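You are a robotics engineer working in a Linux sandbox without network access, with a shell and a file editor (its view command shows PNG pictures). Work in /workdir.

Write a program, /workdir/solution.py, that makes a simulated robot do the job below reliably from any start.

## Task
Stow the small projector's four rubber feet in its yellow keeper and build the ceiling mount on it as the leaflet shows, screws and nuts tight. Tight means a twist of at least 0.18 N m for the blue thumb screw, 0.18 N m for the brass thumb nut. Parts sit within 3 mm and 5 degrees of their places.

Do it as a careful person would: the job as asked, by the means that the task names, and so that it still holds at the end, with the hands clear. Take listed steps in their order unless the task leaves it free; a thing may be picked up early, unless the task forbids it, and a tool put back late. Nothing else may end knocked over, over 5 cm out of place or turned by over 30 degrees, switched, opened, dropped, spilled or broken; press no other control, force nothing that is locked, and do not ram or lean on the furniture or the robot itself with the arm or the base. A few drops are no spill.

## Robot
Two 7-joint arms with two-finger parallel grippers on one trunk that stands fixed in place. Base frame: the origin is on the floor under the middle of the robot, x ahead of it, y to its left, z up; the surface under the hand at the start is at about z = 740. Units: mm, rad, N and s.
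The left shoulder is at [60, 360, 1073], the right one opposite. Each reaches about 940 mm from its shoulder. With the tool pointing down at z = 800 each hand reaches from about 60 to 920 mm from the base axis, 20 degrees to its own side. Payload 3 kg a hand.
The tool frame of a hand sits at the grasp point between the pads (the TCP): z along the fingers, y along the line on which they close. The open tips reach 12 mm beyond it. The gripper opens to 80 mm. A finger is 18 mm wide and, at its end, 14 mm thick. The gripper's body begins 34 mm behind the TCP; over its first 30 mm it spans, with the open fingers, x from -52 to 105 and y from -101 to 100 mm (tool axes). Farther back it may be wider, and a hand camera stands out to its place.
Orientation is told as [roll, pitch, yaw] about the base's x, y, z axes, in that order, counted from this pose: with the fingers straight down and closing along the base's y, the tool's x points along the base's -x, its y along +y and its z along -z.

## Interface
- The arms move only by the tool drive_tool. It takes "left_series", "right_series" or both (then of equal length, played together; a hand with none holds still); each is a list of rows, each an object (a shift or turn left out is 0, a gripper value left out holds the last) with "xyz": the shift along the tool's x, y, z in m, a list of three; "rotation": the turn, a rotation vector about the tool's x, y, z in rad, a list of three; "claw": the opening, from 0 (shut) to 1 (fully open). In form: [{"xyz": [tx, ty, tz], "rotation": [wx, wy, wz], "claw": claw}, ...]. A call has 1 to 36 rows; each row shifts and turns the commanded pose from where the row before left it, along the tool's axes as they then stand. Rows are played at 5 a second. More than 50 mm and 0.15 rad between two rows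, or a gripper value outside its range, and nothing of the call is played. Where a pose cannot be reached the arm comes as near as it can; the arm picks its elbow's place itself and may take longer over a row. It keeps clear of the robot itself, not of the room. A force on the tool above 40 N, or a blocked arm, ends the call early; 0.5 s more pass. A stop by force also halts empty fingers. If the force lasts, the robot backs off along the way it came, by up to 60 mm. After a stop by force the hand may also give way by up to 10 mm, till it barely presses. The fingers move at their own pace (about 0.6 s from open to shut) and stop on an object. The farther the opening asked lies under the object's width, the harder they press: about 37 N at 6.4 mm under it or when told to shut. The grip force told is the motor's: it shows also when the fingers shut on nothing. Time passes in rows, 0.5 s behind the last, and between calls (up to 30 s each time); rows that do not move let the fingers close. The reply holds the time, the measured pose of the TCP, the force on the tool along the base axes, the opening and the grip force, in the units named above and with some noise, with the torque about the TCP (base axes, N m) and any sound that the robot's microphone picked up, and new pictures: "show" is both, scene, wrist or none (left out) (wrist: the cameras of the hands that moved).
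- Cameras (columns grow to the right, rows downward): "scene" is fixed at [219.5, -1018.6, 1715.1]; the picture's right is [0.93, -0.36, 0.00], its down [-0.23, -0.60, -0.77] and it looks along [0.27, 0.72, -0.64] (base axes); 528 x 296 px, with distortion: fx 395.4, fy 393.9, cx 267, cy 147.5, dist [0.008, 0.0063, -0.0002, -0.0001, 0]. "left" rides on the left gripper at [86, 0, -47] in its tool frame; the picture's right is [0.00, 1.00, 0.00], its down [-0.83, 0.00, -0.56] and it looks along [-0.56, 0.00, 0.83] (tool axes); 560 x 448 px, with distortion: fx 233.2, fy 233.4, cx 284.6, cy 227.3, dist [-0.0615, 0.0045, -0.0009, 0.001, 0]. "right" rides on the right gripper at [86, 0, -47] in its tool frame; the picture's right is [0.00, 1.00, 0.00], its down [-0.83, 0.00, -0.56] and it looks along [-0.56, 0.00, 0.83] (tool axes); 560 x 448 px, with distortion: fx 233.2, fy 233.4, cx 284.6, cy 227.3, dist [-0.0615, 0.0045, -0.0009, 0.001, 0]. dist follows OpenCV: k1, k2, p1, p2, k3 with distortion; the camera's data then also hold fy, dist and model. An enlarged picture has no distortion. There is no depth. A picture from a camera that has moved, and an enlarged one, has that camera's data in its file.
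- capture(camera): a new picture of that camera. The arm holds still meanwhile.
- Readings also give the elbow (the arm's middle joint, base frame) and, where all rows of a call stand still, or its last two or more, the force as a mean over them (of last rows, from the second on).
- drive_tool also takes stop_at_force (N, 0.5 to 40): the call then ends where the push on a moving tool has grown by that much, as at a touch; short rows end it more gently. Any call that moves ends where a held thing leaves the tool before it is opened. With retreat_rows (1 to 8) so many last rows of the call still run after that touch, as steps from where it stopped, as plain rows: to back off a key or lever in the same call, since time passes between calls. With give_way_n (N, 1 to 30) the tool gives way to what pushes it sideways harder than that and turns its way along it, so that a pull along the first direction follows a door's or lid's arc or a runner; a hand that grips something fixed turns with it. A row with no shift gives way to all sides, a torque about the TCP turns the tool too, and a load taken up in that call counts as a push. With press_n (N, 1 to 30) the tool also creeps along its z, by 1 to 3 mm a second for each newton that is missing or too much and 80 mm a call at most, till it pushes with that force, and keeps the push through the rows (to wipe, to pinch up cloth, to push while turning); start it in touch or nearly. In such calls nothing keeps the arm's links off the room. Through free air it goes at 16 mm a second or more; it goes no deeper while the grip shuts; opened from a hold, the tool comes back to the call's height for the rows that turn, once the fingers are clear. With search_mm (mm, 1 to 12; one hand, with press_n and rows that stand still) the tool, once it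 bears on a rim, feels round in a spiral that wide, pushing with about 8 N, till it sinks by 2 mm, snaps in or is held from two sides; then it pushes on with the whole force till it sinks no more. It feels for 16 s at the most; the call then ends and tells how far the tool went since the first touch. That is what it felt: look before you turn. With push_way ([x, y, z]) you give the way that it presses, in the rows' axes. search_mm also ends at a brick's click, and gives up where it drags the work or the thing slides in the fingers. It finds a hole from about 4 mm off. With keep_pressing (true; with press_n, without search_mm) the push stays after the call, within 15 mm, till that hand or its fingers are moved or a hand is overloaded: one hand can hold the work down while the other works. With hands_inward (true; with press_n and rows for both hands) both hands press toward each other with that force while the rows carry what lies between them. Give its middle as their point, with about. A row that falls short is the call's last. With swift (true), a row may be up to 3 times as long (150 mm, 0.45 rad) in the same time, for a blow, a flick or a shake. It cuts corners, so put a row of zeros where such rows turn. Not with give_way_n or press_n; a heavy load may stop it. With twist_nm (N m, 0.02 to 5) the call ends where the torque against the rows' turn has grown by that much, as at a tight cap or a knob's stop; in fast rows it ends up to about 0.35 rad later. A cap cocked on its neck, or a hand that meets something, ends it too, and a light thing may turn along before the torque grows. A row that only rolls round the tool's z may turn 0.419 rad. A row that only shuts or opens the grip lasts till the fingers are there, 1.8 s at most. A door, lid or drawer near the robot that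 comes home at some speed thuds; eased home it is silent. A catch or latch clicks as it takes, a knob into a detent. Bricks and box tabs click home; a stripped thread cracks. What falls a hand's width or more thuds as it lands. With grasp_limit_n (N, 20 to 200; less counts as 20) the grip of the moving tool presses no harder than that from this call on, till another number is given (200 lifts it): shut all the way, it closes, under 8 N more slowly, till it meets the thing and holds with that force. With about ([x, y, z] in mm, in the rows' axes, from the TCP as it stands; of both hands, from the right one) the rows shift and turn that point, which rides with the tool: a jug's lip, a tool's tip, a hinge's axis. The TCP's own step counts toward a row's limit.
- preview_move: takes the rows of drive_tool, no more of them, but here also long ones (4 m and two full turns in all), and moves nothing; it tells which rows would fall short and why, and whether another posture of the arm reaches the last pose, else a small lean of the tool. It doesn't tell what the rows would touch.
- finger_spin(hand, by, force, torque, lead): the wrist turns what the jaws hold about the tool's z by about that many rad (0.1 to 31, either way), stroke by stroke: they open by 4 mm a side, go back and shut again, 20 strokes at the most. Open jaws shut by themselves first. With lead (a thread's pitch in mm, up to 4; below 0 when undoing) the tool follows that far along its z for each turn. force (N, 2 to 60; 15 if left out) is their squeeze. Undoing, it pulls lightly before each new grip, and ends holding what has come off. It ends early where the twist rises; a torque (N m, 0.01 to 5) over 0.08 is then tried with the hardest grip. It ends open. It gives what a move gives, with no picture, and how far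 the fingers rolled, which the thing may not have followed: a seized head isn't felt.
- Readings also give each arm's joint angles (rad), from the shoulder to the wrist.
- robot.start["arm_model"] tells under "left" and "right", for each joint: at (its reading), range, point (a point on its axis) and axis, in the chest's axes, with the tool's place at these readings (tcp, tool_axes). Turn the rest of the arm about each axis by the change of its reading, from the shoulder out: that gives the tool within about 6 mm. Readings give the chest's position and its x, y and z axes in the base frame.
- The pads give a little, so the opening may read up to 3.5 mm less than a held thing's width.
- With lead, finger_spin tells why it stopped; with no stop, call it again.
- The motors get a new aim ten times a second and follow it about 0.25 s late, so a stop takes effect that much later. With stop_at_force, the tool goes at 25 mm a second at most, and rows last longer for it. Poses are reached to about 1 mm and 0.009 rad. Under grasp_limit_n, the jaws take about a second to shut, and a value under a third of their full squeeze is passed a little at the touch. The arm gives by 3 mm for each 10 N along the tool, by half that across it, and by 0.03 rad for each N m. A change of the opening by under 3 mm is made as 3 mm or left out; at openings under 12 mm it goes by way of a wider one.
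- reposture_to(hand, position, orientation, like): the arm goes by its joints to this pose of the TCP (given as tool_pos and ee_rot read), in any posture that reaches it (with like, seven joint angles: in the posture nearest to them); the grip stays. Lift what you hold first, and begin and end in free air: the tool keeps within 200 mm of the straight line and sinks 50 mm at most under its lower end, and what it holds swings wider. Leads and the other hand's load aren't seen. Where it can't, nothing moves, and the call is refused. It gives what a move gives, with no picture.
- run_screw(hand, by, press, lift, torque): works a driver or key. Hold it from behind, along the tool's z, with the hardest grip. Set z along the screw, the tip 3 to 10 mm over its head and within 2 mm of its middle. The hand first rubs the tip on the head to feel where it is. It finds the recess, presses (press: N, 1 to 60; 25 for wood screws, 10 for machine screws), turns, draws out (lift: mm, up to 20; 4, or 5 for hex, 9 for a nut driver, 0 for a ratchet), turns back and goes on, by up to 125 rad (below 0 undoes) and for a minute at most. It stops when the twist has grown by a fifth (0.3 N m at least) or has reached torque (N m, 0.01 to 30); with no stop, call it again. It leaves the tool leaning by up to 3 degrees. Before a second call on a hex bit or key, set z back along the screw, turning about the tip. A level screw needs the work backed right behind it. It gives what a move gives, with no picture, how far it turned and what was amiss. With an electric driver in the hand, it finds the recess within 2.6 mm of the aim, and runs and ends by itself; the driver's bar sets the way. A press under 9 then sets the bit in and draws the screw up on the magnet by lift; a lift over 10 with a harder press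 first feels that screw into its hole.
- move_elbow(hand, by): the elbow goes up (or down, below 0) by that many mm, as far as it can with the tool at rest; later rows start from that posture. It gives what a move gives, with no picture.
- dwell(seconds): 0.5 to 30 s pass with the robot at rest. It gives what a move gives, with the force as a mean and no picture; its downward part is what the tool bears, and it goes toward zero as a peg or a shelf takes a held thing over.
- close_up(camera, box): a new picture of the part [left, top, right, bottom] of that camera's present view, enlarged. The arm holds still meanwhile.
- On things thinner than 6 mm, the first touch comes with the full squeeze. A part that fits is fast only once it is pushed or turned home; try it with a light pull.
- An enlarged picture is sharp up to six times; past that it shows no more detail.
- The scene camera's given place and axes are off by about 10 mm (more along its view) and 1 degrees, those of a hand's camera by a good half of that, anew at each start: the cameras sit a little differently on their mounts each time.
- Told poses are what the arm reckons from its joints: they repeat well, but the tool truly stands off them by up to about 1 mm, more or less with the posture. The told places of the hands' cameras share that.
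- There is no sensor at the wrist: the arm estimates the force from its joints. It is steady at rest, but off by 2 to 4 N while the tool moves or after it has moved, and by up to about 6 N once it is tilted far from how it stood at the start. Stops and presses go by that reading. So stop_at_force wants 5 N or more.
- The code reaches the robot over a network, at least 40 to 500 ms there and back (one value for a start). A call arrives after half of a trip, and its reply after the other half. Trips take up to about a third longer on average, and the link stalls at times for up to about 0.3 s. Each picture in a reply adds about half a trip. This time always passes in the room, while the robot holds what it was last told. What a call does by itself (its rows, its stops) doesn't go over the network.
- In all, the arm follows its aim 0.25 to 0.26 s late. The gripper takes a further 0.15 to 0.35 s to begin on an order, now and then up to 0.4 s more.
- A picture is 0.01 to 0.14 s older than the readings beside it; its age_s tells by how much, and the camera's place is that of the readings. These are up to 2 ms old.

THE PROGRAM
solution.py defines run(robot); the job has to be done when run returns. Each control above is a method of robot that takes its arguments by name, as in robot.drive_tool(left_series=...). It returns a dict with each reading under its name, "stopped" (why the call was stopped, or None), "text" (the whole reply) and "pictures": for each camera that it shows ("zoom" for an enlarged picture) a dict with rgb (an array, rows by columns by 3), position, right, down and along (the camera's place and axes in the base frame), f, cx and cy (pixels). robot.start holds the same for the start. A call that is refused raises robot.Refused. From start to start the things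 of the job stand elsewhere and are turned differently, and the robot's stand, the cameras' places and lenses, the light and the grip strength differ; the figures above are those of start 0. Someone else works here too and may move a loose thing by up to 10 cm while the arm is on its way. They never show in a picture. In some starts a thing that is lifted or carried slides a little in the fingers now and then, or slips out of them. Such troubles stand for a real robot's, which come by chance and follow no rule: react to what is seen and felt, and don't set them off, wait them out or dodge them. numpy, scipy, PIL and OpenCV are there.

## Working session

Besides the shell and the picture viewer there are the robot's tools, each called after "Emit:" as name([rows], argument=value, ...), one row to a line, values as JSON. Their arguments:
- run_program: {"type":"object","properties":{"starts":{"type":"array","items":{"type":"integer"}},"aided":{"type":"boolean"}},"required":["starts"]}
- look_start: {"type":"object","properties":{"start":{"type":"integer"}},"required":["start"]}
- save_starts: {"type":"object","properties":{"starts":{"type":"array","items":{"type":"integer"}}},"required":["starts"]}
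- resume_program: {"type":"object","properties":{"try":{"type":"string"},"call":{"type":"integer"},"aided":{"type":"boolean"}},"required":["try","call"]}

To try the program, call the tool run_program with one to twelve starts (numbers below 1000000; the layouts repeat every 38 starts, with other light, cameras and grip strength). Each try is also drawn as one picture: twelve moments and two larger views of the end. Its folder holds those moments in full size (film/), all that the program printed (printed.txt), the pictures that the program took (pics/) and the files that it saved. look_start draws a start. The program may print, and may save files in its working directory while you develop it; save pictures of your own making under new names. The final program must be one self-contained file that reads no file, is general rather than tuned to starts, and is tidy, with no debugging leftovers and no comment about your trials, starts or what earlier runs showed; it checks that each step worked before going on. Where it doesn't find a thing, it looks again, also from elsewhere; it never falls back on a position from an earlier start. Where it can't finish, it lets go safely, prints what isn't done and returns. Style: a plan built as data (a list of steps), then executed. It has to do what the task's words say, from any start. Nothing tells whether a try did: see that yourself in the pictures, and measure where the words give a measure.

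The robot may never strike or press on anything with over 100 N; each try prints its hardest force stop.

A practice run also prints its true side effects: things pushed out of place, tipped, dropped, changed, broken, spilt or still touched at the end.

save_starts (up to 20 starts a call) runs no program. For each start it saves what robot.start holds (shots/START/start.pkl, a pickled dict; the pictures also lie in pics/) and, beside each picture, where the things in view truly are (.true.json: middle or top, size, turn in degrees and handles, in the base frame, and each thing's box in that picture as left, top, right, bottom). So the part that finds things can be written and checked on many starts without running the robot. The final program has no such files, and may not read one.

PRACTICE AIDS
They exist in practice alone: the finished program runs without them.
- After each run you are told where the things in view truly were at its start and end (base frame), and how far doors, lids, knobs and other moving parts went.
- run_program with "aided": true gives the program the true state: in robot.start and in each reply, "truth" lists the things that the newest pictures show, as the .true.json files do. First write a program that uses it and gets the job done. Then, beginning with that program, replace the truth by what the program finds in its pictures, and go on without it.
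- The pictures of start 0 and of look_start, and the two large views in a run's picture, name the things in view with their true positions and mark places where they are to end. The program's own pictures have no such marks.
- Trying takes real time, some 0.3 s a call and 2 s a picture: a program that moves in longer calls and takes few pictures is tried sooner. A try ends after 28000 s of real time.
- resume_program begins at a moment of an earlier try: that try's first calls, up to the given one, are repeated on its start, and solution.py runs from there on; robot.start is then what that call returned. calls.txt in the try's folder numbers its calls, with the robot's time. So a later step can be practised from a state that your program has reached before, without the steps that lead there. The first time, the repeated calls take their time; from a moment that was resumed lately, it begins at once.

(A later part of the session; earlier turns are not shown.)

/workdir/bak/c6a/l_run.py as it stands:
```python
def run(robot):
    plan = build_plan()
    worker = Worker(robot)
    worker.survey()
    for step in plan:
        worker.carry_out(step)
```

```bash
cd /workdir && cat src/h_planner.py src/i_plan.py
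```

```text
# ----------------------------------------------------------------------------------------------- planner

HOVER, LIFT = 70.0, 30.0
EASY_REACH = 765.0  # how far from its shoulder, seen from above, a hand still works well upright
OUTPOSTS = [(x, y, 0) for x, y in SOCKETS] + [(0, -165, 0)]  # where on the projector it has to: the sockets, and before the pin
TRAIL = 92.0  # the radius at which the projector's friction on the table acts
Transfer = namedtuple('Transfer', 'thing hand grip source site final')
Pull = namedtuple('Pull', 'hand grip poses')


def cheapest_route(costs, to_site):
    """The total cost and the legs (from, to, choice) of the best route, given the cost of each choice at each node.

    Node 0 is the start. The route ends at node 1 if that is a site, else at any other node.
    """
    to_go = np.full(len(costs), np.inf)
    to_go[1:2 if to_site else None] = 0.0
    for _ in range(3 * to_site):
        to_go[2:] = (costs[2:] + (costs + to_go[:, None]).min(0)).min(1) + 3.0
    total, node, legs = (costs[0] + costs + to_go[:, None]).min(), 0, []
    while np.isfinite(total) and to_go[node] > 0:
        legs.append((node, *np.unravel_index((costs[node] + costs + to_go[:, None]).argmin(), costs.shape)))
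        node = legs[-1][1]
    return total, legs


class Planner:
    """Finds grips, stops on the way and paths that are within reach and clear of the scene."""

    def __init__(self, scene, hands):
        self.scene, self.hands = scene, hands
        self.shunned = []  # tool poses with which something went wrong

    @contextmanager
    def trying(self, tool):
        try:
            yield
        except Setback:
            self.shunned.append(tool)
            raise

    # grips and routes

    def chances(self, grips, poses, solids, roll=0.6):
        """The cost (hands x poses x grips) of having the jaws round a thing at each of some poses."""
        tools = (poses[:, None] @ np.array([grip.tool for grip in grips])).reshape(-1, 4, 4)
        lean, rolled = np.arccos(np.clip(-tools[:, 2, 2], -1, 1)), np.abs(tools[:, 2, 1])
        cost = np.tile([grip.cost for grip in grips], len(poses)) + 0.6 * lean ** 2 + 4 * rolled ** 2
        for tool in self.shunned:
            cost += 1.5 * np.exp(-(((tools - tool)[:, :3] / [0.9, 0.9, 0.9, 40]) ** 2).sum((1, 2)))
        opened, shut = (np.array([finger_balls(grip.width + play) for grip in grips]) for play in (JAW_PLAY, 0))
        live = np.flatnonzero((lean < 1.62) & (rolled < roll))
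        for spheres, least, easy in ((PALM[::9], 4, 4), (PALM, 4, 16), (opened, 0.7, 3), (shut, 0.7, 2)):
            room = solids.room(carried(tools[live], spheres if spheres.ndim == 2 else spheres[live % len(spheres)]), easy)
            cost[live] += 1.5 * ((easy - room) / easy) ** 2
            live = live[room >= least]
        costs = np.full((2, len(tools)), np.inf)
        for k, hand in enumerate(self.hands if len(live) else []):
            joints, strain = hand.arm.postures(tools[live])
            reached = np.isfinite(strain)
            room = solids.room(hand.arm.balls(joints[reached]), 10)
            costs[k, live[reached]] = np.where(room >= 10, cost[live[reached]] + strain[reached], np.inf)
        return costs.reshape(2, len(poses), -1)

    def stops(self, kind, solids, on_projector):
        """Poses where a thing can be set down, to be gripped anew or to be out of the way."""
        scene = self.scene
        free = scene.free[scene.free[:, 2] > 0.8 * kind.radius]
        spots = np.c_[free[:, :2], np.full(len(free), scene.table + 15)]
        room = Solids(solids.poses[1:], solids.sizes[1:]).distance(spots)
        merit = np.minimum(room, 110 + kind.radius) - 0.08 * np.hypot(spots[:, 0] - 520, spots[:, 1])
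        places = []
        while len(places) < 7 and merit.max(initial=-np.inf) > -np.inf:
            best = spots[merit.argmax()]
            merit[np.linalg.norm(spots - best, axis=1) < 90] = -np.inf
            places += [(shift(best[0], best[1], scene.table), kind.rests)]
        if on_projector and kind in (NUT, SPACER, FOOT, POST, DISC):
            tops = [(0, 0, PLATEAU)] + [(x, y, DECK) for x, y in ((-45, 86), (0, 86), (45, 86), (-110, 0), (110, 0)) if kind.round]
            places += [(scene.projector.pose @ shift(*top), kind.rests[:1]) for top in tops]
        found = []
        for place, rests in places:
            for rest in rests:
                count = 1 if kind.round and rest[2, 2] > 0.99 else 6 if kind is DISC else 12
                found += [place @ turn(Z, k * np.pi / 6) @ rest for k in range(count)]
        found = np.reshape(found, (-1, 4, 4))
        return found[solids.room(carried(shift(z=7) @ found, kind.balls), 6) >= 6]

    def choose(self, things, seat, keep_off=Solids()):
        """The best way to begin bringing one of the things to a seat (or just elsewhere, without one)."""
        site, found = seat and self.scene.site(seat), []
        for staged in (False, True) if seat else (True,):
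            for thing in things:
                if not staged or min([cost for cost, _ in found], default=np.inf) > 6:
                    found += self.route(thing, site, staged, keep_off)
        if not found:
            raise Blocked(f'no way is found to move the {things[0].kind.name}')
        return min(found, key=lambda way: way[0])[1]

    def route(self, thing, site, staged, keep_off):
        """The cost and the first leg of the best route from a thing's pose, by way of stops if staged, to the site."""
        kind, solids = thing.kind, self.scene.solids(thing)
        holder = next((hand for hand in self.hands if hand.load is thing), None)
        grips = kind.grips + ([holder.grip._replace(tool=inverse(holder.hold))] if holder else [])
        poses = [pose @ kind.turns for pose in [thing.pose] + ([site.pose] if site else [])]
        costs = [self.chances(grips, each, solids) for each in poses]
        if holder:
            costs[0][:] = np.inf
            costs[0][self.hands.index(holder), 0, -1] = 0
        if not all(np.isfinite(each).any() for each in costs):
            return []
        stops = self.stops(kind, solids + keep_off, bool(site)) if staged else []
        if len(stops):
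            stops = stops[:, None] @ kind.turns[::2 if kind.round else 1]
            poses += list(stops)
            costs += np.split(self.chances(grips, stops.reshape(-1, 4, 4), solids, 0.4), len(stops), 1)
        covered = solids.room(carried(frame(np.outer([0.3, 0.6, 1], LIFT * Z)) @ thing.pose, kind.balls), 0).min() < -1
        best = np.array([each.min(1).ravel() for each in costs])
        for _ in range(120):
            total, legs = cheapest_route(best, bool(site))
            transfers = []
            for first, last, choice in legs:
                k, g = divmod(choice, len(grips))
                turns = [costs[node][k, :, g].argmin() for node in (first, last)]
                source, target, final = poses[first][turns[0]], poses[last][turns[1]], bool(site) and last == 1
                end = site._replace(pose=target) if final else Site(target, -Z, 2.0, [])
                transfers.append(Transfer(thing, self.hands[k], grips[g], source, end, final))
                flaw = self.flaw(transfers[-1], held=bool(holder) and first == 0)
                if flaw is not None:
                    node = (first, last)[flaw]
                    costs[node][k, turns[flaw], g] = np.inf
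                    best[node, choice] = costs[node][k, :, g].min()
                    break
            else:
                return [(total + 6 * covered, transfers[0])] if legs else []
        return []

    def flaw(self, transfer, held):
        """Which end of a transfer (0 or 1) the hand cannot come up to, if any."""
        end = 0
        with suppress(Blocked):
            if not held:
                self.hover(transfer.hand, transfer.source @ transfer.grip.tool, transfer.thing, transfer.grip.width)
            end = 1
            self.hover(transfer.hand, transfer.site.pose @ transfer.grip.tool, transfer.thing, transfer.grip.width)
            self.outlook(transfer, inverse(transfer.grip.tool), quick=True)
            return None
        return end

    def from_above(self, thing):
        """The hand, the grip and the thing's pose for working on a seated thing along its axis."""
        grips, solids = [grip for grip in thing.kind.grips if grip.square], self.scene.solids(thing)
        poses = frame(thing.pose[:3, 3]) @ SPINS
        costs = self.chances(grips, poses, solids)
        if thing.seat.pitch:
            home = self.scene.site(thing.seat).pose @ SPINS
            spheres = np.vstack([PALM, finger_balls(grips[0].width + JAW_PLAY)])
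            swept = np.array([solids.room(carried(home @ grip.tool, spheres), 4).min() for grip in grips])
            costs += np.where(swept > -1.5, (4 - swept) / 3, np.inf)
        costs += np.array([np.linalg.norm(hand.pose[:3, 3] - thing.middle) / 600 for hand in self.hands])[:, None, None]
        if not np.isfinite(costs.min()):
            raise Blocked(f'the {thing.kind.name} cannot be reached from above')
        k, variant, g = np.unravel_index(costs.argmin(), costs.shape)
        return self.hands[k], grips[g], poses[variant]

    # making room

    def make_room(self, things, need, deep=True):
        """A transfer or a pull that leads towards need(thing) no longer being blocked for one of the things."""
        scene = self.scene

        def possible(thing, without, pose=None):
            with scene.supposing([other for other in without if other is not thing], pose), suppress(Blocked):
                return bool(need(thing))
            return False

        for thing in things:
            near = [other for other in scene.loose() if other is not thing
                    and (thing.gap_to(other) < 170 or other in scene.riders())]
            if near and possible(thing, near):
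                for other in sorted(near, key=thing.gap_to, reverse=True):
                    if len(near) > 1 and possible(thing, [each for each in near if each is not other]):
                        near.remove(other)
                with suppress(Blocked):
                    return self.set_aside(near, Solids(), deep)
        if not deep:
            raise Blocked(f'the {things[0].kind.name} is hemmed in')
        return self.drag(lambda pose: any(possible(thing, scene.loose(), pose) for thing in things))

    def set_aside(self, things, keep_off, deep=True):
        try:
            return self.choose(things, None, keep_off)
        except Blocked:
            if not deep:
                raise
        return self.make_room(things, lambda thing: self.choose([thing], None, keep_off), deep=False)

    def stretch(self, pose):
        """How far the hands have to reach for the work on the projector if it has this pose."""
        shoulders = np.array([hand.arm.shoulder for hand in self.hands])
        return np.linalg.norm((apply(pose, OUTPOSTS)[:, None] - shoulders)[..., :2], axis=-1).min(1).max()

    def pulls(self):
        """Straight pulls on a socket: each with its cost, the socket, the projector's poses and the loose things in its way."""
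        scene, start = self.scene, self.scene.projector.pose
        others = [thing for thing in scene.things if thing is not scene.projector and thing not in scene.riders()]
        for k, socket in enumerate(np.c_[SOCKETS, np.zeros(4)]):
            for angle in rad(np.arange(-100, 101, 20)):
                step, poses = 10 * rotation(Z, angle) @ unit(start[:3, :3] @ socket), [start]
                for _ in range(18):
                    lever, pivot = poses[-1][:3, :3] @ socket, apply(poses[-1], socket)
                    spin = np.cross(lever, step)[2] / (TRAIL ** 2 + lever @ lever)
                    poses.append(frame(pivot + step) @ turn(Z, spin) @ frame(-pivot) @ poses[-1])
                flanks = carried(np.array(poses), FLANKS)
                gaps = np.array([thing.solids.room(flanks, 10) for thing in others])
                hit = np.maximum.accumulate(gaps < gaps[:, :1] - 1.5, axis=1)
                for n in range(2, len(poses), 2):
                    swept = [thing for thing, flag in zip(others, hit[:, n]) if flag]
                    if not all(thing.kind.grips for thing in swept) or not scene.over_table(flanks[n], 10).all():
                        break
                    strain = max(self.stretch(poses[n]) - EASY_REACH, 0) / 12
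                    yield n / 10 + len(swept) + 3 * apart(start, poses[n])[1] + strain, k, poses[:n + 1], swept

    def drag(self, good):
        """The next move towards having the projector at a pose that is good: a pull, or clearing its way."""
        scene, stuck = self.scene, []
        for _, socket, poses, swept in sorted(self.pulls(), key=lambda pull: pull[0]):
            if any(set(things) <= set(swept) for things in stuck) or not good(poses[-1]):
                continue
            costs = 0
            for pose in poses[0], poses[-1]:
                with scene.supposing(swept, pose):
                    costs = costs + self.chances(SOCKET_GRIPS[socket], pose[None], scene.solids())[:, 0]
            for k, g in zip(*np.unravel_index(np.argsort(costs, axis=None)[:8], costs.shape)):
                hand, grip = self.hands[k], SOCKET_GRIPS[socket][g]
                if not np.isfinite(costs[k, g]) or self.follow(
                        hand, hand.arm.posture(poses[0] @ grip.tool), [pose @ grip.tool for pose in poses]) is None:
                    continue
                if not swept:
                    return Pull(hand, grip, poses)
                with suppress(Blocked):
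                    return self.set_aside(swept, sum((PROJECTOR.shape.solids.moved(pose) for pose in poses[::-4]), Solids()))
                stuck.append(swept)
                break
        raise Blocked('no way is found to make room')

    # paths

    def room(self, hand, joints, solids, gap, load=None, most=30.0):
        """The narrowest gap to the scene for each posture of an arm, with a load (kind and hold) if it has one."""
        tools = hand.arm.tool(joints)
        spheres = [carried(tools, np.vstack([PALM, finger_balls(gap)])), hand.arm.balls(joints)]
        if load:
            spheres.append(carried(tools @ load[1], load[0].balls))
        return solids.room(np.hstack(spheres), most)

    def require_room(self, hand, tool, thing):
        """Make sure that the hand, as it is, can go on to a tool pose and touches nothing there but the thing."""
        joints = self.follow(hand, hand.joints, [tool])
        if joints is None or self.room(hand, joints, self.scene.solids(thing), hand.gap)[0] < -0.8:
            raise Blocked(f'there is no room for the hand at the {thing.kind.name}')

    def lift(self, thing):
        """The straight move that gets a thing clear of what it lies on or sticks in."""
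        ways = LIFT * np.array([Z, 2 * Z] + [2 * thing.pose[:3, 2]] * (thing.kind is PIN and thing in self.scene.riders()))
        return ways[self.scene.solids(thing).room(carried(frame(ways) @ thing.pose, thing.kind.balls), 5).argmax()]

    def follow(self, hand, joints, poses):
        """Postures near the given one for some poses, or None where one is out of reach."""
        found, cost = hand.arm.postures(np.array(poses), joints, 2.0)
        return found if np.isfinite(cost).all() and np.abs(found - joints).max() < 1.3 else None

    def paths(self, hand, goal):
        """Lists of postures, the simplest first, that lead the hand to the goal posture with room to spare."""
        solids = self.scene.solids(hand.load) + self.scene.unknown
        load = hand.load and (hand.load.kind, hand.hold)
        start = hand.joints
        ends = self.room(hand, np.array([start, goal]), solids, hand.gap, load)

        def raised(joints, height):
            pose = hand.arm.tool(joints)
            rise = self.scene.table + height - pose[2, 3]
            if rise < 25:
                return []
            inward = unit((hand.arm.shoulder - pose[:3, 3]) * [1, 1, 0])
            found, cost = hand.arm.postures(frame(rise * Z + inward * [[0], [0.3 * rise], [rise]]) @ pose, joints, 1.0)
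            return list(found[np.isfinite(cost)][:1])

        def ways():
            yield []
            for height in (170, 250, 340):
                up, down = raised(start, height), raised(goal, height)
                yield from (down, up, up + down)
            middle = np.r_[hand.home[:6], (start[6] + goal[6]) / 2]
            for between_them in (raised((start + goal) / 2, 400), [middle], [np.r_[middle[:6], start[6]], middle]):
                yield up + between_them + down

        narrow = []
        for way in ways():
            way = self.subdivided(hand, [start] + way + [goal])
            joints = np.vstack([np.linspace(a, b, 2 + int(np.abs(b - a).max() / 0.04)) for a, b in zip(way, way[1:])])
            places = hand.arm.tool(joints)[:, :3, 3]
            wanted = np.minimum(25, np.minimum(ends[0] - 1 + 0.25 * np.linalg.norm(places - places[0], axis=1),
                                               ends[1] - 1 + 0.25 * np.linalg.norm(places - places[-1], axis=1)))
            room = self.room(hand, joints, solids, hand.gap, load)
            if (room >= wanted).all():
                yield way[1:]
            elif (room >= np.minimum(wanted, 5)).all():
                narrow.append(way[1:])
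        yield from narrow

    def subdivided(self, hand, way):
        """The same path with more postures where the tool would stray far from a straight line."""
        if len(way) > 2:
            return self.subdivided(hand, way[:2]) + self.subdivided(hand, way[1:])[1:]
        places = hand.arm.tool(np.linspace(*way, 9))[:, :3, 3]
        stray = np.linalg.norm(places - np.linspace(places[0], places[-1], 9), axis=1).max()
        if stray < 150 and places[:, 2].min() > places[[0, -1], 2].min() - 35 and np.abs(way[1] - way[0]).max() < 2.6:
            return way
        return self.subdivided(hand, [way[0], (way[0] + way[1]) / 2, way[1]])

    def hover(self, hand, tool, thing=None, width=0.0):
        """The posture from which the hand goes straight on to a tool pose; with a thing, that line has to be clear."""
        way = self.follow(hand, hand.arm.posture(tool), [tool @ shift(z=-back) for back in np.linspace(HOVER, 10, 5)])
        if way is None or thing and self.room(hand, way, self.scene.solids(thing), width + JAW_PLAY).min() < 0.5:
            raise Blocked('no clear way down')
        return way[0]

    def outlook(self, transfer, hold, quick=False):
        """A posture near the transfer's site from which the camera sees its marks and the hand goes straight on."""
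        thing, hand, site, gap = transfer.thing, transfer.hand, transfer.site, transfer.grip.width
        solids = self.scene.solids(thing)
        first = frame(-(site.depth + 8) * site.way) @ site.pose @ inverse(hold)
        offsets = [(up, back, side) for up in (15, 40, 70) for back in (0, 50, 100) for side in (0, 50, 100)]
        poses = np.array([shift(z=up) @ first @ shift(x=-side, z=-back) for up, back, side in offsets])
        found, cost = hand.arm.postures(poses, hand.arm.posture(site.pose @ inverse(hold)), 1.0)
        cost = cost + np.linalg.norm(poses[:, :3, 3] - first[:3, 3], axis=1) / 40
        for mark in [] if quick else site.marks:
            ring = np.c_[circle(*mark[:2], 8)[::9], np.full(8, mark[2])]
            for k in np.flatnonzero(np.isfinite(cost)):
                camera = poses[k] @ hand.mount
                hiding = hand_solids(gap).moved(poses[k]) + thing.kind.shape.solids.moved(poses[k] @ hold)
                local = apply(inverse(camera), ring)
                seen = (hiding + solids.near(camera[:3, 3], 250)).hits(camera[:3, 3], ring) > 0.9
                cost[k] += 15 * (1 - (seen & (np.abs(local[:, :2]) < local[:, 2:] * [0.95, 0.75]).all(1)).mean())
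        for k in np.argsort(cost)[:np.isfinite(cost).sum()]:
            way = self.follow(hand, found[k], [between(poses[k], first, share) for share in (0, 0.25, 0.5, 0.75, 1)])
            if way is not None and (self.room(hand, way, solids, gap, (thing.kind, hold)) > [8, 4, 3, 2, 0]).all():
                return found[k]
        raise Blocked('no clear way in')

    def viewpoints(self, hand, point, distances, count, avoid):
        """Postures, as unlike as can be, from which the hand's camera faces a point."""
        options = [(yaw, pitch, back) for yaw in range(-180, 180, 30) for pitch in (10, 35, 55) for back in distances]
        facing = frame(axes=DOWN @ hand.mount[:3, :3])
        level = np.arccos(hand.mount[2, 2])
        cameras = np.array([frame(point) @ turn(Z, rad(yaw)) @ turn(Y, level - rad(pitch)) @ facing @ shift(z=-back)
                            for yaw, pitch, back in options])
        joints, cost = hand.arm.postures(cameras @ inverse(hand.mount))
        solids = self.scene.solids(hand.load)
        usable = (cost < 2.5) & (self.room(hand, joints, solids + self.scene.unknown + avoid, 80) > 12)
        hidden = [solids.hits(camera[:3, 3], point[None] + 10 * Z)[0] < 0.9 for camera in cameras]
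        traits = np.c_[cameras[:, :3, :3].reshape(-1, 9), np.array(options)[:, 2] / 110]
        merit, cost, chosen = np.where(usable, 9 - cost, -np.inf), np.where(usable, 0.2 * cost + hidden, 0), []
        while len(chosen) < min(count, usable.sum()):
            chosen.append((merit - cost).argmax())
            merit = np.minimum(merit, np.linalg.norm(traits - traits[chosen[-1]], axis=1))
            merit[chosen[-1]] = -np.inf
        return [joints[k] for k in sorted(chosen, key=lambda k: joints[k, 6])]


# -------------------------------------------------------------------------------------------------- plan

@dataclass(eq=False)
class Seat:
    """The place of one part, in the projector's frame."""
    name: str
    kind: Kind
    pose: np.ndarray
    marks: list  # what the part goes into or onto: each a seat (None for the projector itself) and a point
    depth: float  # how far it goes in
    way: tuple = (0, 0, -1)
    tight: float = 0.0  # the last stretch of the depth, which takes pressing or, with a pitch, turning
    pitch: float = 0.0
    slack: float = 2.0  # how much earlier it may come to a stop


Step = namedtuple('Step', 'action seat', defaults=[None])


def build_plan():
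    feet = [Seat(f'rubber foot {k + 1} in the keeper', FOOT, shift(x, y, RING_FLOOR), [(None, (x, y, 88))], 5.8,
                 tight=3.0, slack=1.5) for k, (x, y) in enumerate(RINGS)]
    spacers = [Seat(f'spacer {k + 1} in its socket', SPACER, shift(x, y, SOCKET_FLOOR), [(None, (x, y, 94))], 5.0, slack=2.5)
               for k, (x, y) in enumerate(SOCKETS)]
    bores = [(spacer, (x, y, 107.5)) for spacer, (x, y) in zip(spacers, SOCKETS)]
    arms = [Seat(f'arm {k + 1} on its spacers', ARM, half @ shift(STUD_X, 0, ARM_TOP), bores[2 * k:2 * k + 2], 2.5, slack=1.5)
            for k, half in enumerate(HALVES)]
    screws = [Seat(f'thumb screw {k + 1} in its socket', SCREW, shift(x, y, ARM_TOP), [bores[k]], 21.5, tight=3.2, pitch=0.8)
              for k, (x, y) in enumerate(SOCKETS)]
    studs = [(arm, (x, 0, 120)) for arm, x in zip(arms, (STUD_X, -STUD_X))]
    disc = Seat('the disc on the studs', DISC, shift(z=DISC_TOP), studs, 15.5, slack=2.5)
    nuts = [Seat(f'thumb nut {k + 1} on its stud', NUT, shift(*stud[1][:2], DISC_TOP), [stud], 12.5, tight=6.0, pitch=1.0,
                 slack=3.5) for k, stud in enumerate(studs)]
    cheeks = [(disc, (0, y, DISC_TOP + PIN_HEIGHT)) for y in (-CHEEK, CHEEK)]
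    post = Seat('the drop post in the clevis', POST, shift(z=DISC_TOP), cheeks, 45.5, slack=2.5)
    pin = Seat('the locking pin through the post', PIN, frame(cheeks[0][1], rotation(X, np.pi / 2)), cheeks, 46.0, (0, 1, 0))
    return ([Step('find_things'), Step('draw_near')]
            + [Step(action, foot) for foot in feet for action in ('place', 'press')]
            + [Step('place', seat) for seat in spacers + arms + screws]
            + [Step('tighten', screw) for screw in screws]
            + [Step('place', seat) for seat in [disc] + nuts]
            + [Step('tighten', nut) for nut in nuts]
            + [Step('place', post), Step('place', pin), Step('inspect')])
```

```bash
cd /workdir && cat src/k_work.py src/l_run.py
```

```text
# -------------------------------------------------------------------------------------------------- work

TWIST = 0.25  # N m, with which screws and nuts are tightened
PATIENCE = 24  # how many moves and searches one step may take


class Worker(Scout):
    """Carries out the steps of a plan: picks, puts, presses and screws, and checks each result."""

    def __init__(self, robot):
        super().__init__(robot)
        self.finished = set()  # the steps without a seat that are done
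        self.tries = Counter()

    def is_done(self, step):
        if not step.seat:
            return step in self.finished
        thing = self.scene.anchor(step.seat)
        return bool(thing) and (thing.fast or step.action == 'place')

    def execute(self, plan):
        """Work on the first step that is not done, thinking it over after each setback, until none is left."""
        lost, trouble = None, 'there is no headway'
        while step := next((step for step in plan if not self.is_done(step)), None):
            if not self.tries[step]:
                self.planner.shunned.clear()
            elif self.tries[step] >= PATIENCE:
                raise Setback(trouble)
            self.tries[step] += 1
            try:
                if lost:
                    self.refind(lost)
                    lost = None
                elif getattr(self, step.action)(step):
                    self.finished.add(step)
            except Setback as setback:
                lost, trouble = self.dropped() or setback.thing, str(setback)

    @property
    def held(self):
        return [hand.load for hand in self.hands if hand.load]

    def dropped(self):
        """The thing that has left the jaws unasked, if one has."""
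        for hand in self.hands:
            if hand.load:
                hand.call('dwell', seconds=1.0)
                if hand.empty:
                    thing, hand.load = hand.load, None
                    return thing

    def withdraw(self):
        """Put down what is held and take both hands out of the way."""
        for _ in range(3):
            with suppress(Setback):
                self.dropped()
                if self.held:
                    self.perform(self.planner.choose(self.held, None))
        for hand in self.hands:
            with suppress(Setback):
                self.follow_path(hand, hand.home)

    # the actions of the plan; those without a seat tell when they have finished

    def find_things(self, step):
        self.survey(stray=40 * (self.tries[step] > 1))
        return True

    def draw_near(self, step):
        """Drag the projector if some of the work on it would be out of reach."""
        stretch = self.planner.stretch
        enough = max(stretch(self.scene.projector.pose) - 20, EASY_REACH + 12)
        if self.held:
            return self.perform(self.planner.choose(self.held, None))
        if stretch(self.scene.projector.pose) < EASY_REACH + 20 or self.tries[step] > PATIENCE / 2:
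            return True
        try:
            move = self.planner.drag(lambda pose: stretch(pose) < enough)
        except Blocked:
            return True
        self.perform(move)

    def place(self, step):
        """Take a part one leg of its way to a seat, or make room for that."""
        scene, seat = self.scene, step.seat
        if not scene.loose(seat.kind):
            self.search(seat.kind)
        intruders = [thing for thing in scene.intruders(seat) if thing not in self.held]
        parts = self.held or intruders or scene.loose(seat.kind)
        if not parts:
            self.tries[step] += PATIENCE // 3
            raise Setback(f'no {seat.kind.name} is to be found')
        if not self.held and parts[0].kind is seat.kind and scene.sits(parts[0], seat):
            parts[0].seat = seat
        elif parts[0].kind is not seat.kind or len(intruders + self.held) > 1 or any(hand.askew for hand in self.hands):
            self.perform(self.planner.set_aside(parts, Solids()))
        else:
            try:
                move = self.planner.choose(parts, seat)
            except Blocked:
                move = self.way_out(parts, lambda thing: self.planner.choose([thing], seat))
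            self.perform(move, seat)

    def press(self, step):
        self.fasten(step.seat, self.press_home)

    def tighten(self, step):
        self.fasten(step.seat, self.screw_down)

    def inspect(self, _):
        """Look the assembly over from all round, for the parts that nothing holds down."""
        scene = self.scene
        views = self.circle_round(apply(scene.projector.pose, [0, -30, 120]), 110, (280,), 5)
        if not self.refit(scene.projector, views, 4.0, LEVEL):
            raise Lost(scene.projector)
        for thing in scene.all(FOOT) + scene.all(POST) + scene.all(PIN):
            seen = self.refit(thing, views, 5.0, LYING)
            if seen is False or seen and not scene.sits(thing, thing.seat):
                raise Lost(thing, 'has left its place')
        return True

    # picking and putting

    def way_out(self, things, need):
        return self.planner.choose(self.held, None) if self.held else self.planner.make_room(things, need)

    def perform(self, move, seat=None):
        """Carry out a pull, or a transfer to a stop or into a seat."""
        if isinstance(move, Pull):
            with self.planner.trying(move.poses[0] @ move.grip.tool):
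                return self.pull(move)
        if not move.hand.load:
            with self.planner.trying(move.source @ move.grip.tool):
                self.pick(move)
        with self.planner.trying(move.site.pose @ move.grip.tool):
            self.travel(move.hand, self.planner.outlook(move, move.hand.hold))
            if move.final:
                self.install(move, seat)
            else:
                self.put_down(move)

    def hover_over(self, hand, tool, width):
        self.travel(hand, self.planner.hover(hand, tool))
        hand.jaws(width + JAW_PLAY)

    def close_in(self, hand, tool, thing):
        """Bring the open jaws straight on to a tool pose round a thing."""
        lowest = (carried(tool[None], finger_balls(hand.gap))[0] @ [0, 0, 1, -1]).min()
        tool = shift(z=max(0, self.scene.table + 1.2 - lowest)) @ tool
        self.planner.require_room(hand, tool, thing)
        stopped = hand.move(tool @ shift(z=-26), step=8, stop_at_force=11) or hand.move(tool, step=5, stop_at_force=7)
        if stopped and apart(hand.pose, tool)[0] > 2.5:
            hand.move(tool @ shift(z=-HOVER))
            raise Lost(thing, 'or something else was in the way of the fingers')

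    def grasp(self, hand, grip, thing):
        self.close_in(hand, thing.pose @ grip.tool, thing)
        hand.grip = grip
        hand.jaws(0)
        if not hand.fits:
            self.release(hand)
            raise Lost(thing, 'was not between the jaws as planned')

    def release(self, hand):
        hand.load = None
        self.back_off(hand, max(hand.gap, hand.grip.width))

    def back_off(self, hand, width):
        hand.jaws(width + JAW_PLAY)
        hand.move(hand.pose @ shift(z=-HOVER), step=18, rest=1)

    def pick(self, transfer):
        thing, hand, grip = transfer[:3]
        thing.pose = transfer.source
        self.hover_over(hand, thing.pose @ grip.tool, grip.width)
        self.sight(hand, thing, 7.0)
        self.grasp(hand, grip, thing)
        start = hand.pose
        hand.load, hand.hold = thing, inverse(start) @ thing.pose
        hand.hold[1, 3] = inverse(grip.tool)[1, 3]
        thing.fast, thing.turned = False, 0.0
        if hand.move(frame(self.planner.lift(thing)) @ start, step=5, rest=1, stop_at_force=32 if thing.kind is FOOT else 14):
            hand.call('dwell', seconds=1.0)
            if not hand.empty:
                hand.move(start, step=3, stop_at_force=25)
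                self.release(hand)
            raise Lost(thing, 'could not be lifted')
        self.measure_hold(hand)

    def lower(self, hand, site):
        """Take the load along the site's way until it touches or is a little beyond; tells whether it has touched."""
        def tool(height):
            return frame(-height * site.way) @ site.pose @ inverse(hand.hold)

        stopped = hand.move(tool(site.depth + 8), tool(site.depth + 3), step=8, stop_at_force=11)
        if stopped:
            raise Setback(f'the {hand.side} arm was stopped: {stopped}')
        return hand.move(tool(-2.0), step=2.5, stop_at_force=7)

    def put_down(self, transfer):
        thing, hand = transfer[:2]
        spot, projector = transfer.site.pose[:3, 3], self.scene.projector
        if spot[2] > self.scene.table + DECK - 5 and self.refit(projector, [hand.look(spot, 150)], 4.0, LEVEL) is False:
            raise Lost(projector)
        self.measure_hold(hand)
        self.lower(hand, transfer.site)
        self.release(hand)
        self.sight(hand, thing, 5.0)

    def install(self, transfer, seat):
        """Put the load into its seat, as far as it goes without turning or hard pressing."""
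        thing, hand = transfer[:2]
        variant = inverse(self.scene.site(seat).pose) @ transfer.site.pose
        site = self.measure_site(hand, seat)
        site = site._replace(pose=frame(-seat.tight * site.way) @ site.pose @ variant, depth=seat.depth - seat.tight)
        self.measure_hold(hand)
        if hand.askew:
            raise Setback(f'the {thing.kind.name} has twisted in the jaws')
        self.planner.require_room(hand, site.pose @ inverse(hand.hold), thing)

        def left():
            return (site.pose[:3, 3] - thing.pose[:3, 3]) @ site.way

        try:
            if not self.lower(hand, site):
                self.measure_projector(hand, site.marks[:1])
            elif left() > seat.slack and not hand.empty:
                hand.press(site.way, 10, search_mm=3)
            if left() > seat.slack:
                raise Setback(f'the {thing.kind.name} did not go in')
        except Setback:
            hand.move(frame(min(left() - site.depth - 12, 0) * site.way) @ hand.pose, step=6)
            raise
        self.release(hand)
        self.measure_seated(hand, thing, seat)

    def pull(self, pull):
        """Drag the projector by one of its sockets."""
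        hand, grip, poses = pull
        projector = self.scene.projector
        self.hover_over(hand, projector.pose @ grip.tool, grip.width)
        self.measure_projector(hand, [apply(projector.pose, grip.tool[:3, 3])])
        self.grasp(hand, grip, projector)
        hold = inverse(poses[0]) @ hand.pose
        hand.move(*(pose @ hold for pose in poses[1:]), step=5)
        self.scene.place(projector, poses[-1] @ inverse(poses[0]) @ projector.pose)
        self.release(hand)
        self.locate_projector()

    # fastening

    def fasten(self, seat, means):
        """Make a seated part fast from straight above, or make room for that."""
        thing = self.scene.anchor(seat)
        try:
            hand, grip, pose = self.planner.from_above(thing)
        except Blocked:
            return self.perform(self.way_out([thing], self.planner.from_above))
        with self.planner.trying(pose @ grip.tool):
            means(hand, grip, pose, thing)
            self.measure_seated(hand, thing, seat)

    def press_home(self, hand, grip, pose, thing):
        """Press on a part's top with the shut fingertips."""
        tool = pose @ grip.tool
        if hand.pose[2, 2] > -0.999 or np.linalg.norm((hand.pose - tool)[:2, 3]) > 10 or self.planner.shunned:
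            self.hover_over(hand, tool, grip.width)
            self.measure_seated(hand, thing, thing.seat)
        top = thing.solids.bounds()[1][:, 2].max()
        above = frame(np.r_[self.scene.site(thing.seat).pose[:2, 3], top + TIP + 5], hand.pose[:3, :3])
        hand.jaws(0)
        hand.move(above, step=20)
        hand.press(-Z, 30)
        thing.fast = hand.reading('ft_force')[2] > 26 and hand.pose[2, 3] > above[2, 3] - 15
        hand.move(above @ shift(z=-HOVER), step=15, rest=1)
        hand.jaws(grip.width + JAW_PLAY)

    def screw_down(self, hand, grip, pose, thing):
        """Spin a part between the jaws until the twist rises."""
        seat = thing.seat
        self.hover_over(hand, pose @ grip.tool, grip.width)
        self.measure_seated(hand, thing, seat)
        self.close_in(hand, frame(thing.pose[:3, 3], pose[:3, :3]) @ grip.tool, thing)
        rolled, stopped = 0.0, None
        thread = 2 * np.pi * seat.tight / seat.pitch
        while not stopped and rolled < 1.25 * thread:
            reply = hand.call('finger_spin', hand=hand.side, by=float(np.clip(1.3 * thread - rolled, 1, 31)), force=15,
                              torque=TWIST, lead=seat.pitch)
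            rolled, stopped = rolled + max(reply['fingers rolled'], 1), reply['stopped']
        thing.turned += rolled
        thing.fast = 'twist' in (stopped or '')
        self.back_off(hand, grip.width)


def run(robot):
    plan, worker = build_plan(), Worker(robot)
    try:
        worker.execute(plan)
    except Setback as setback:
        print(f'Giving up: {setback}.')
    worker.withdraw()
    for step in plan:
        if not worker.is_done(step):
            print('Not done:', step.action.replace('_', ' '), step.seat.name if step.seat else '')
```

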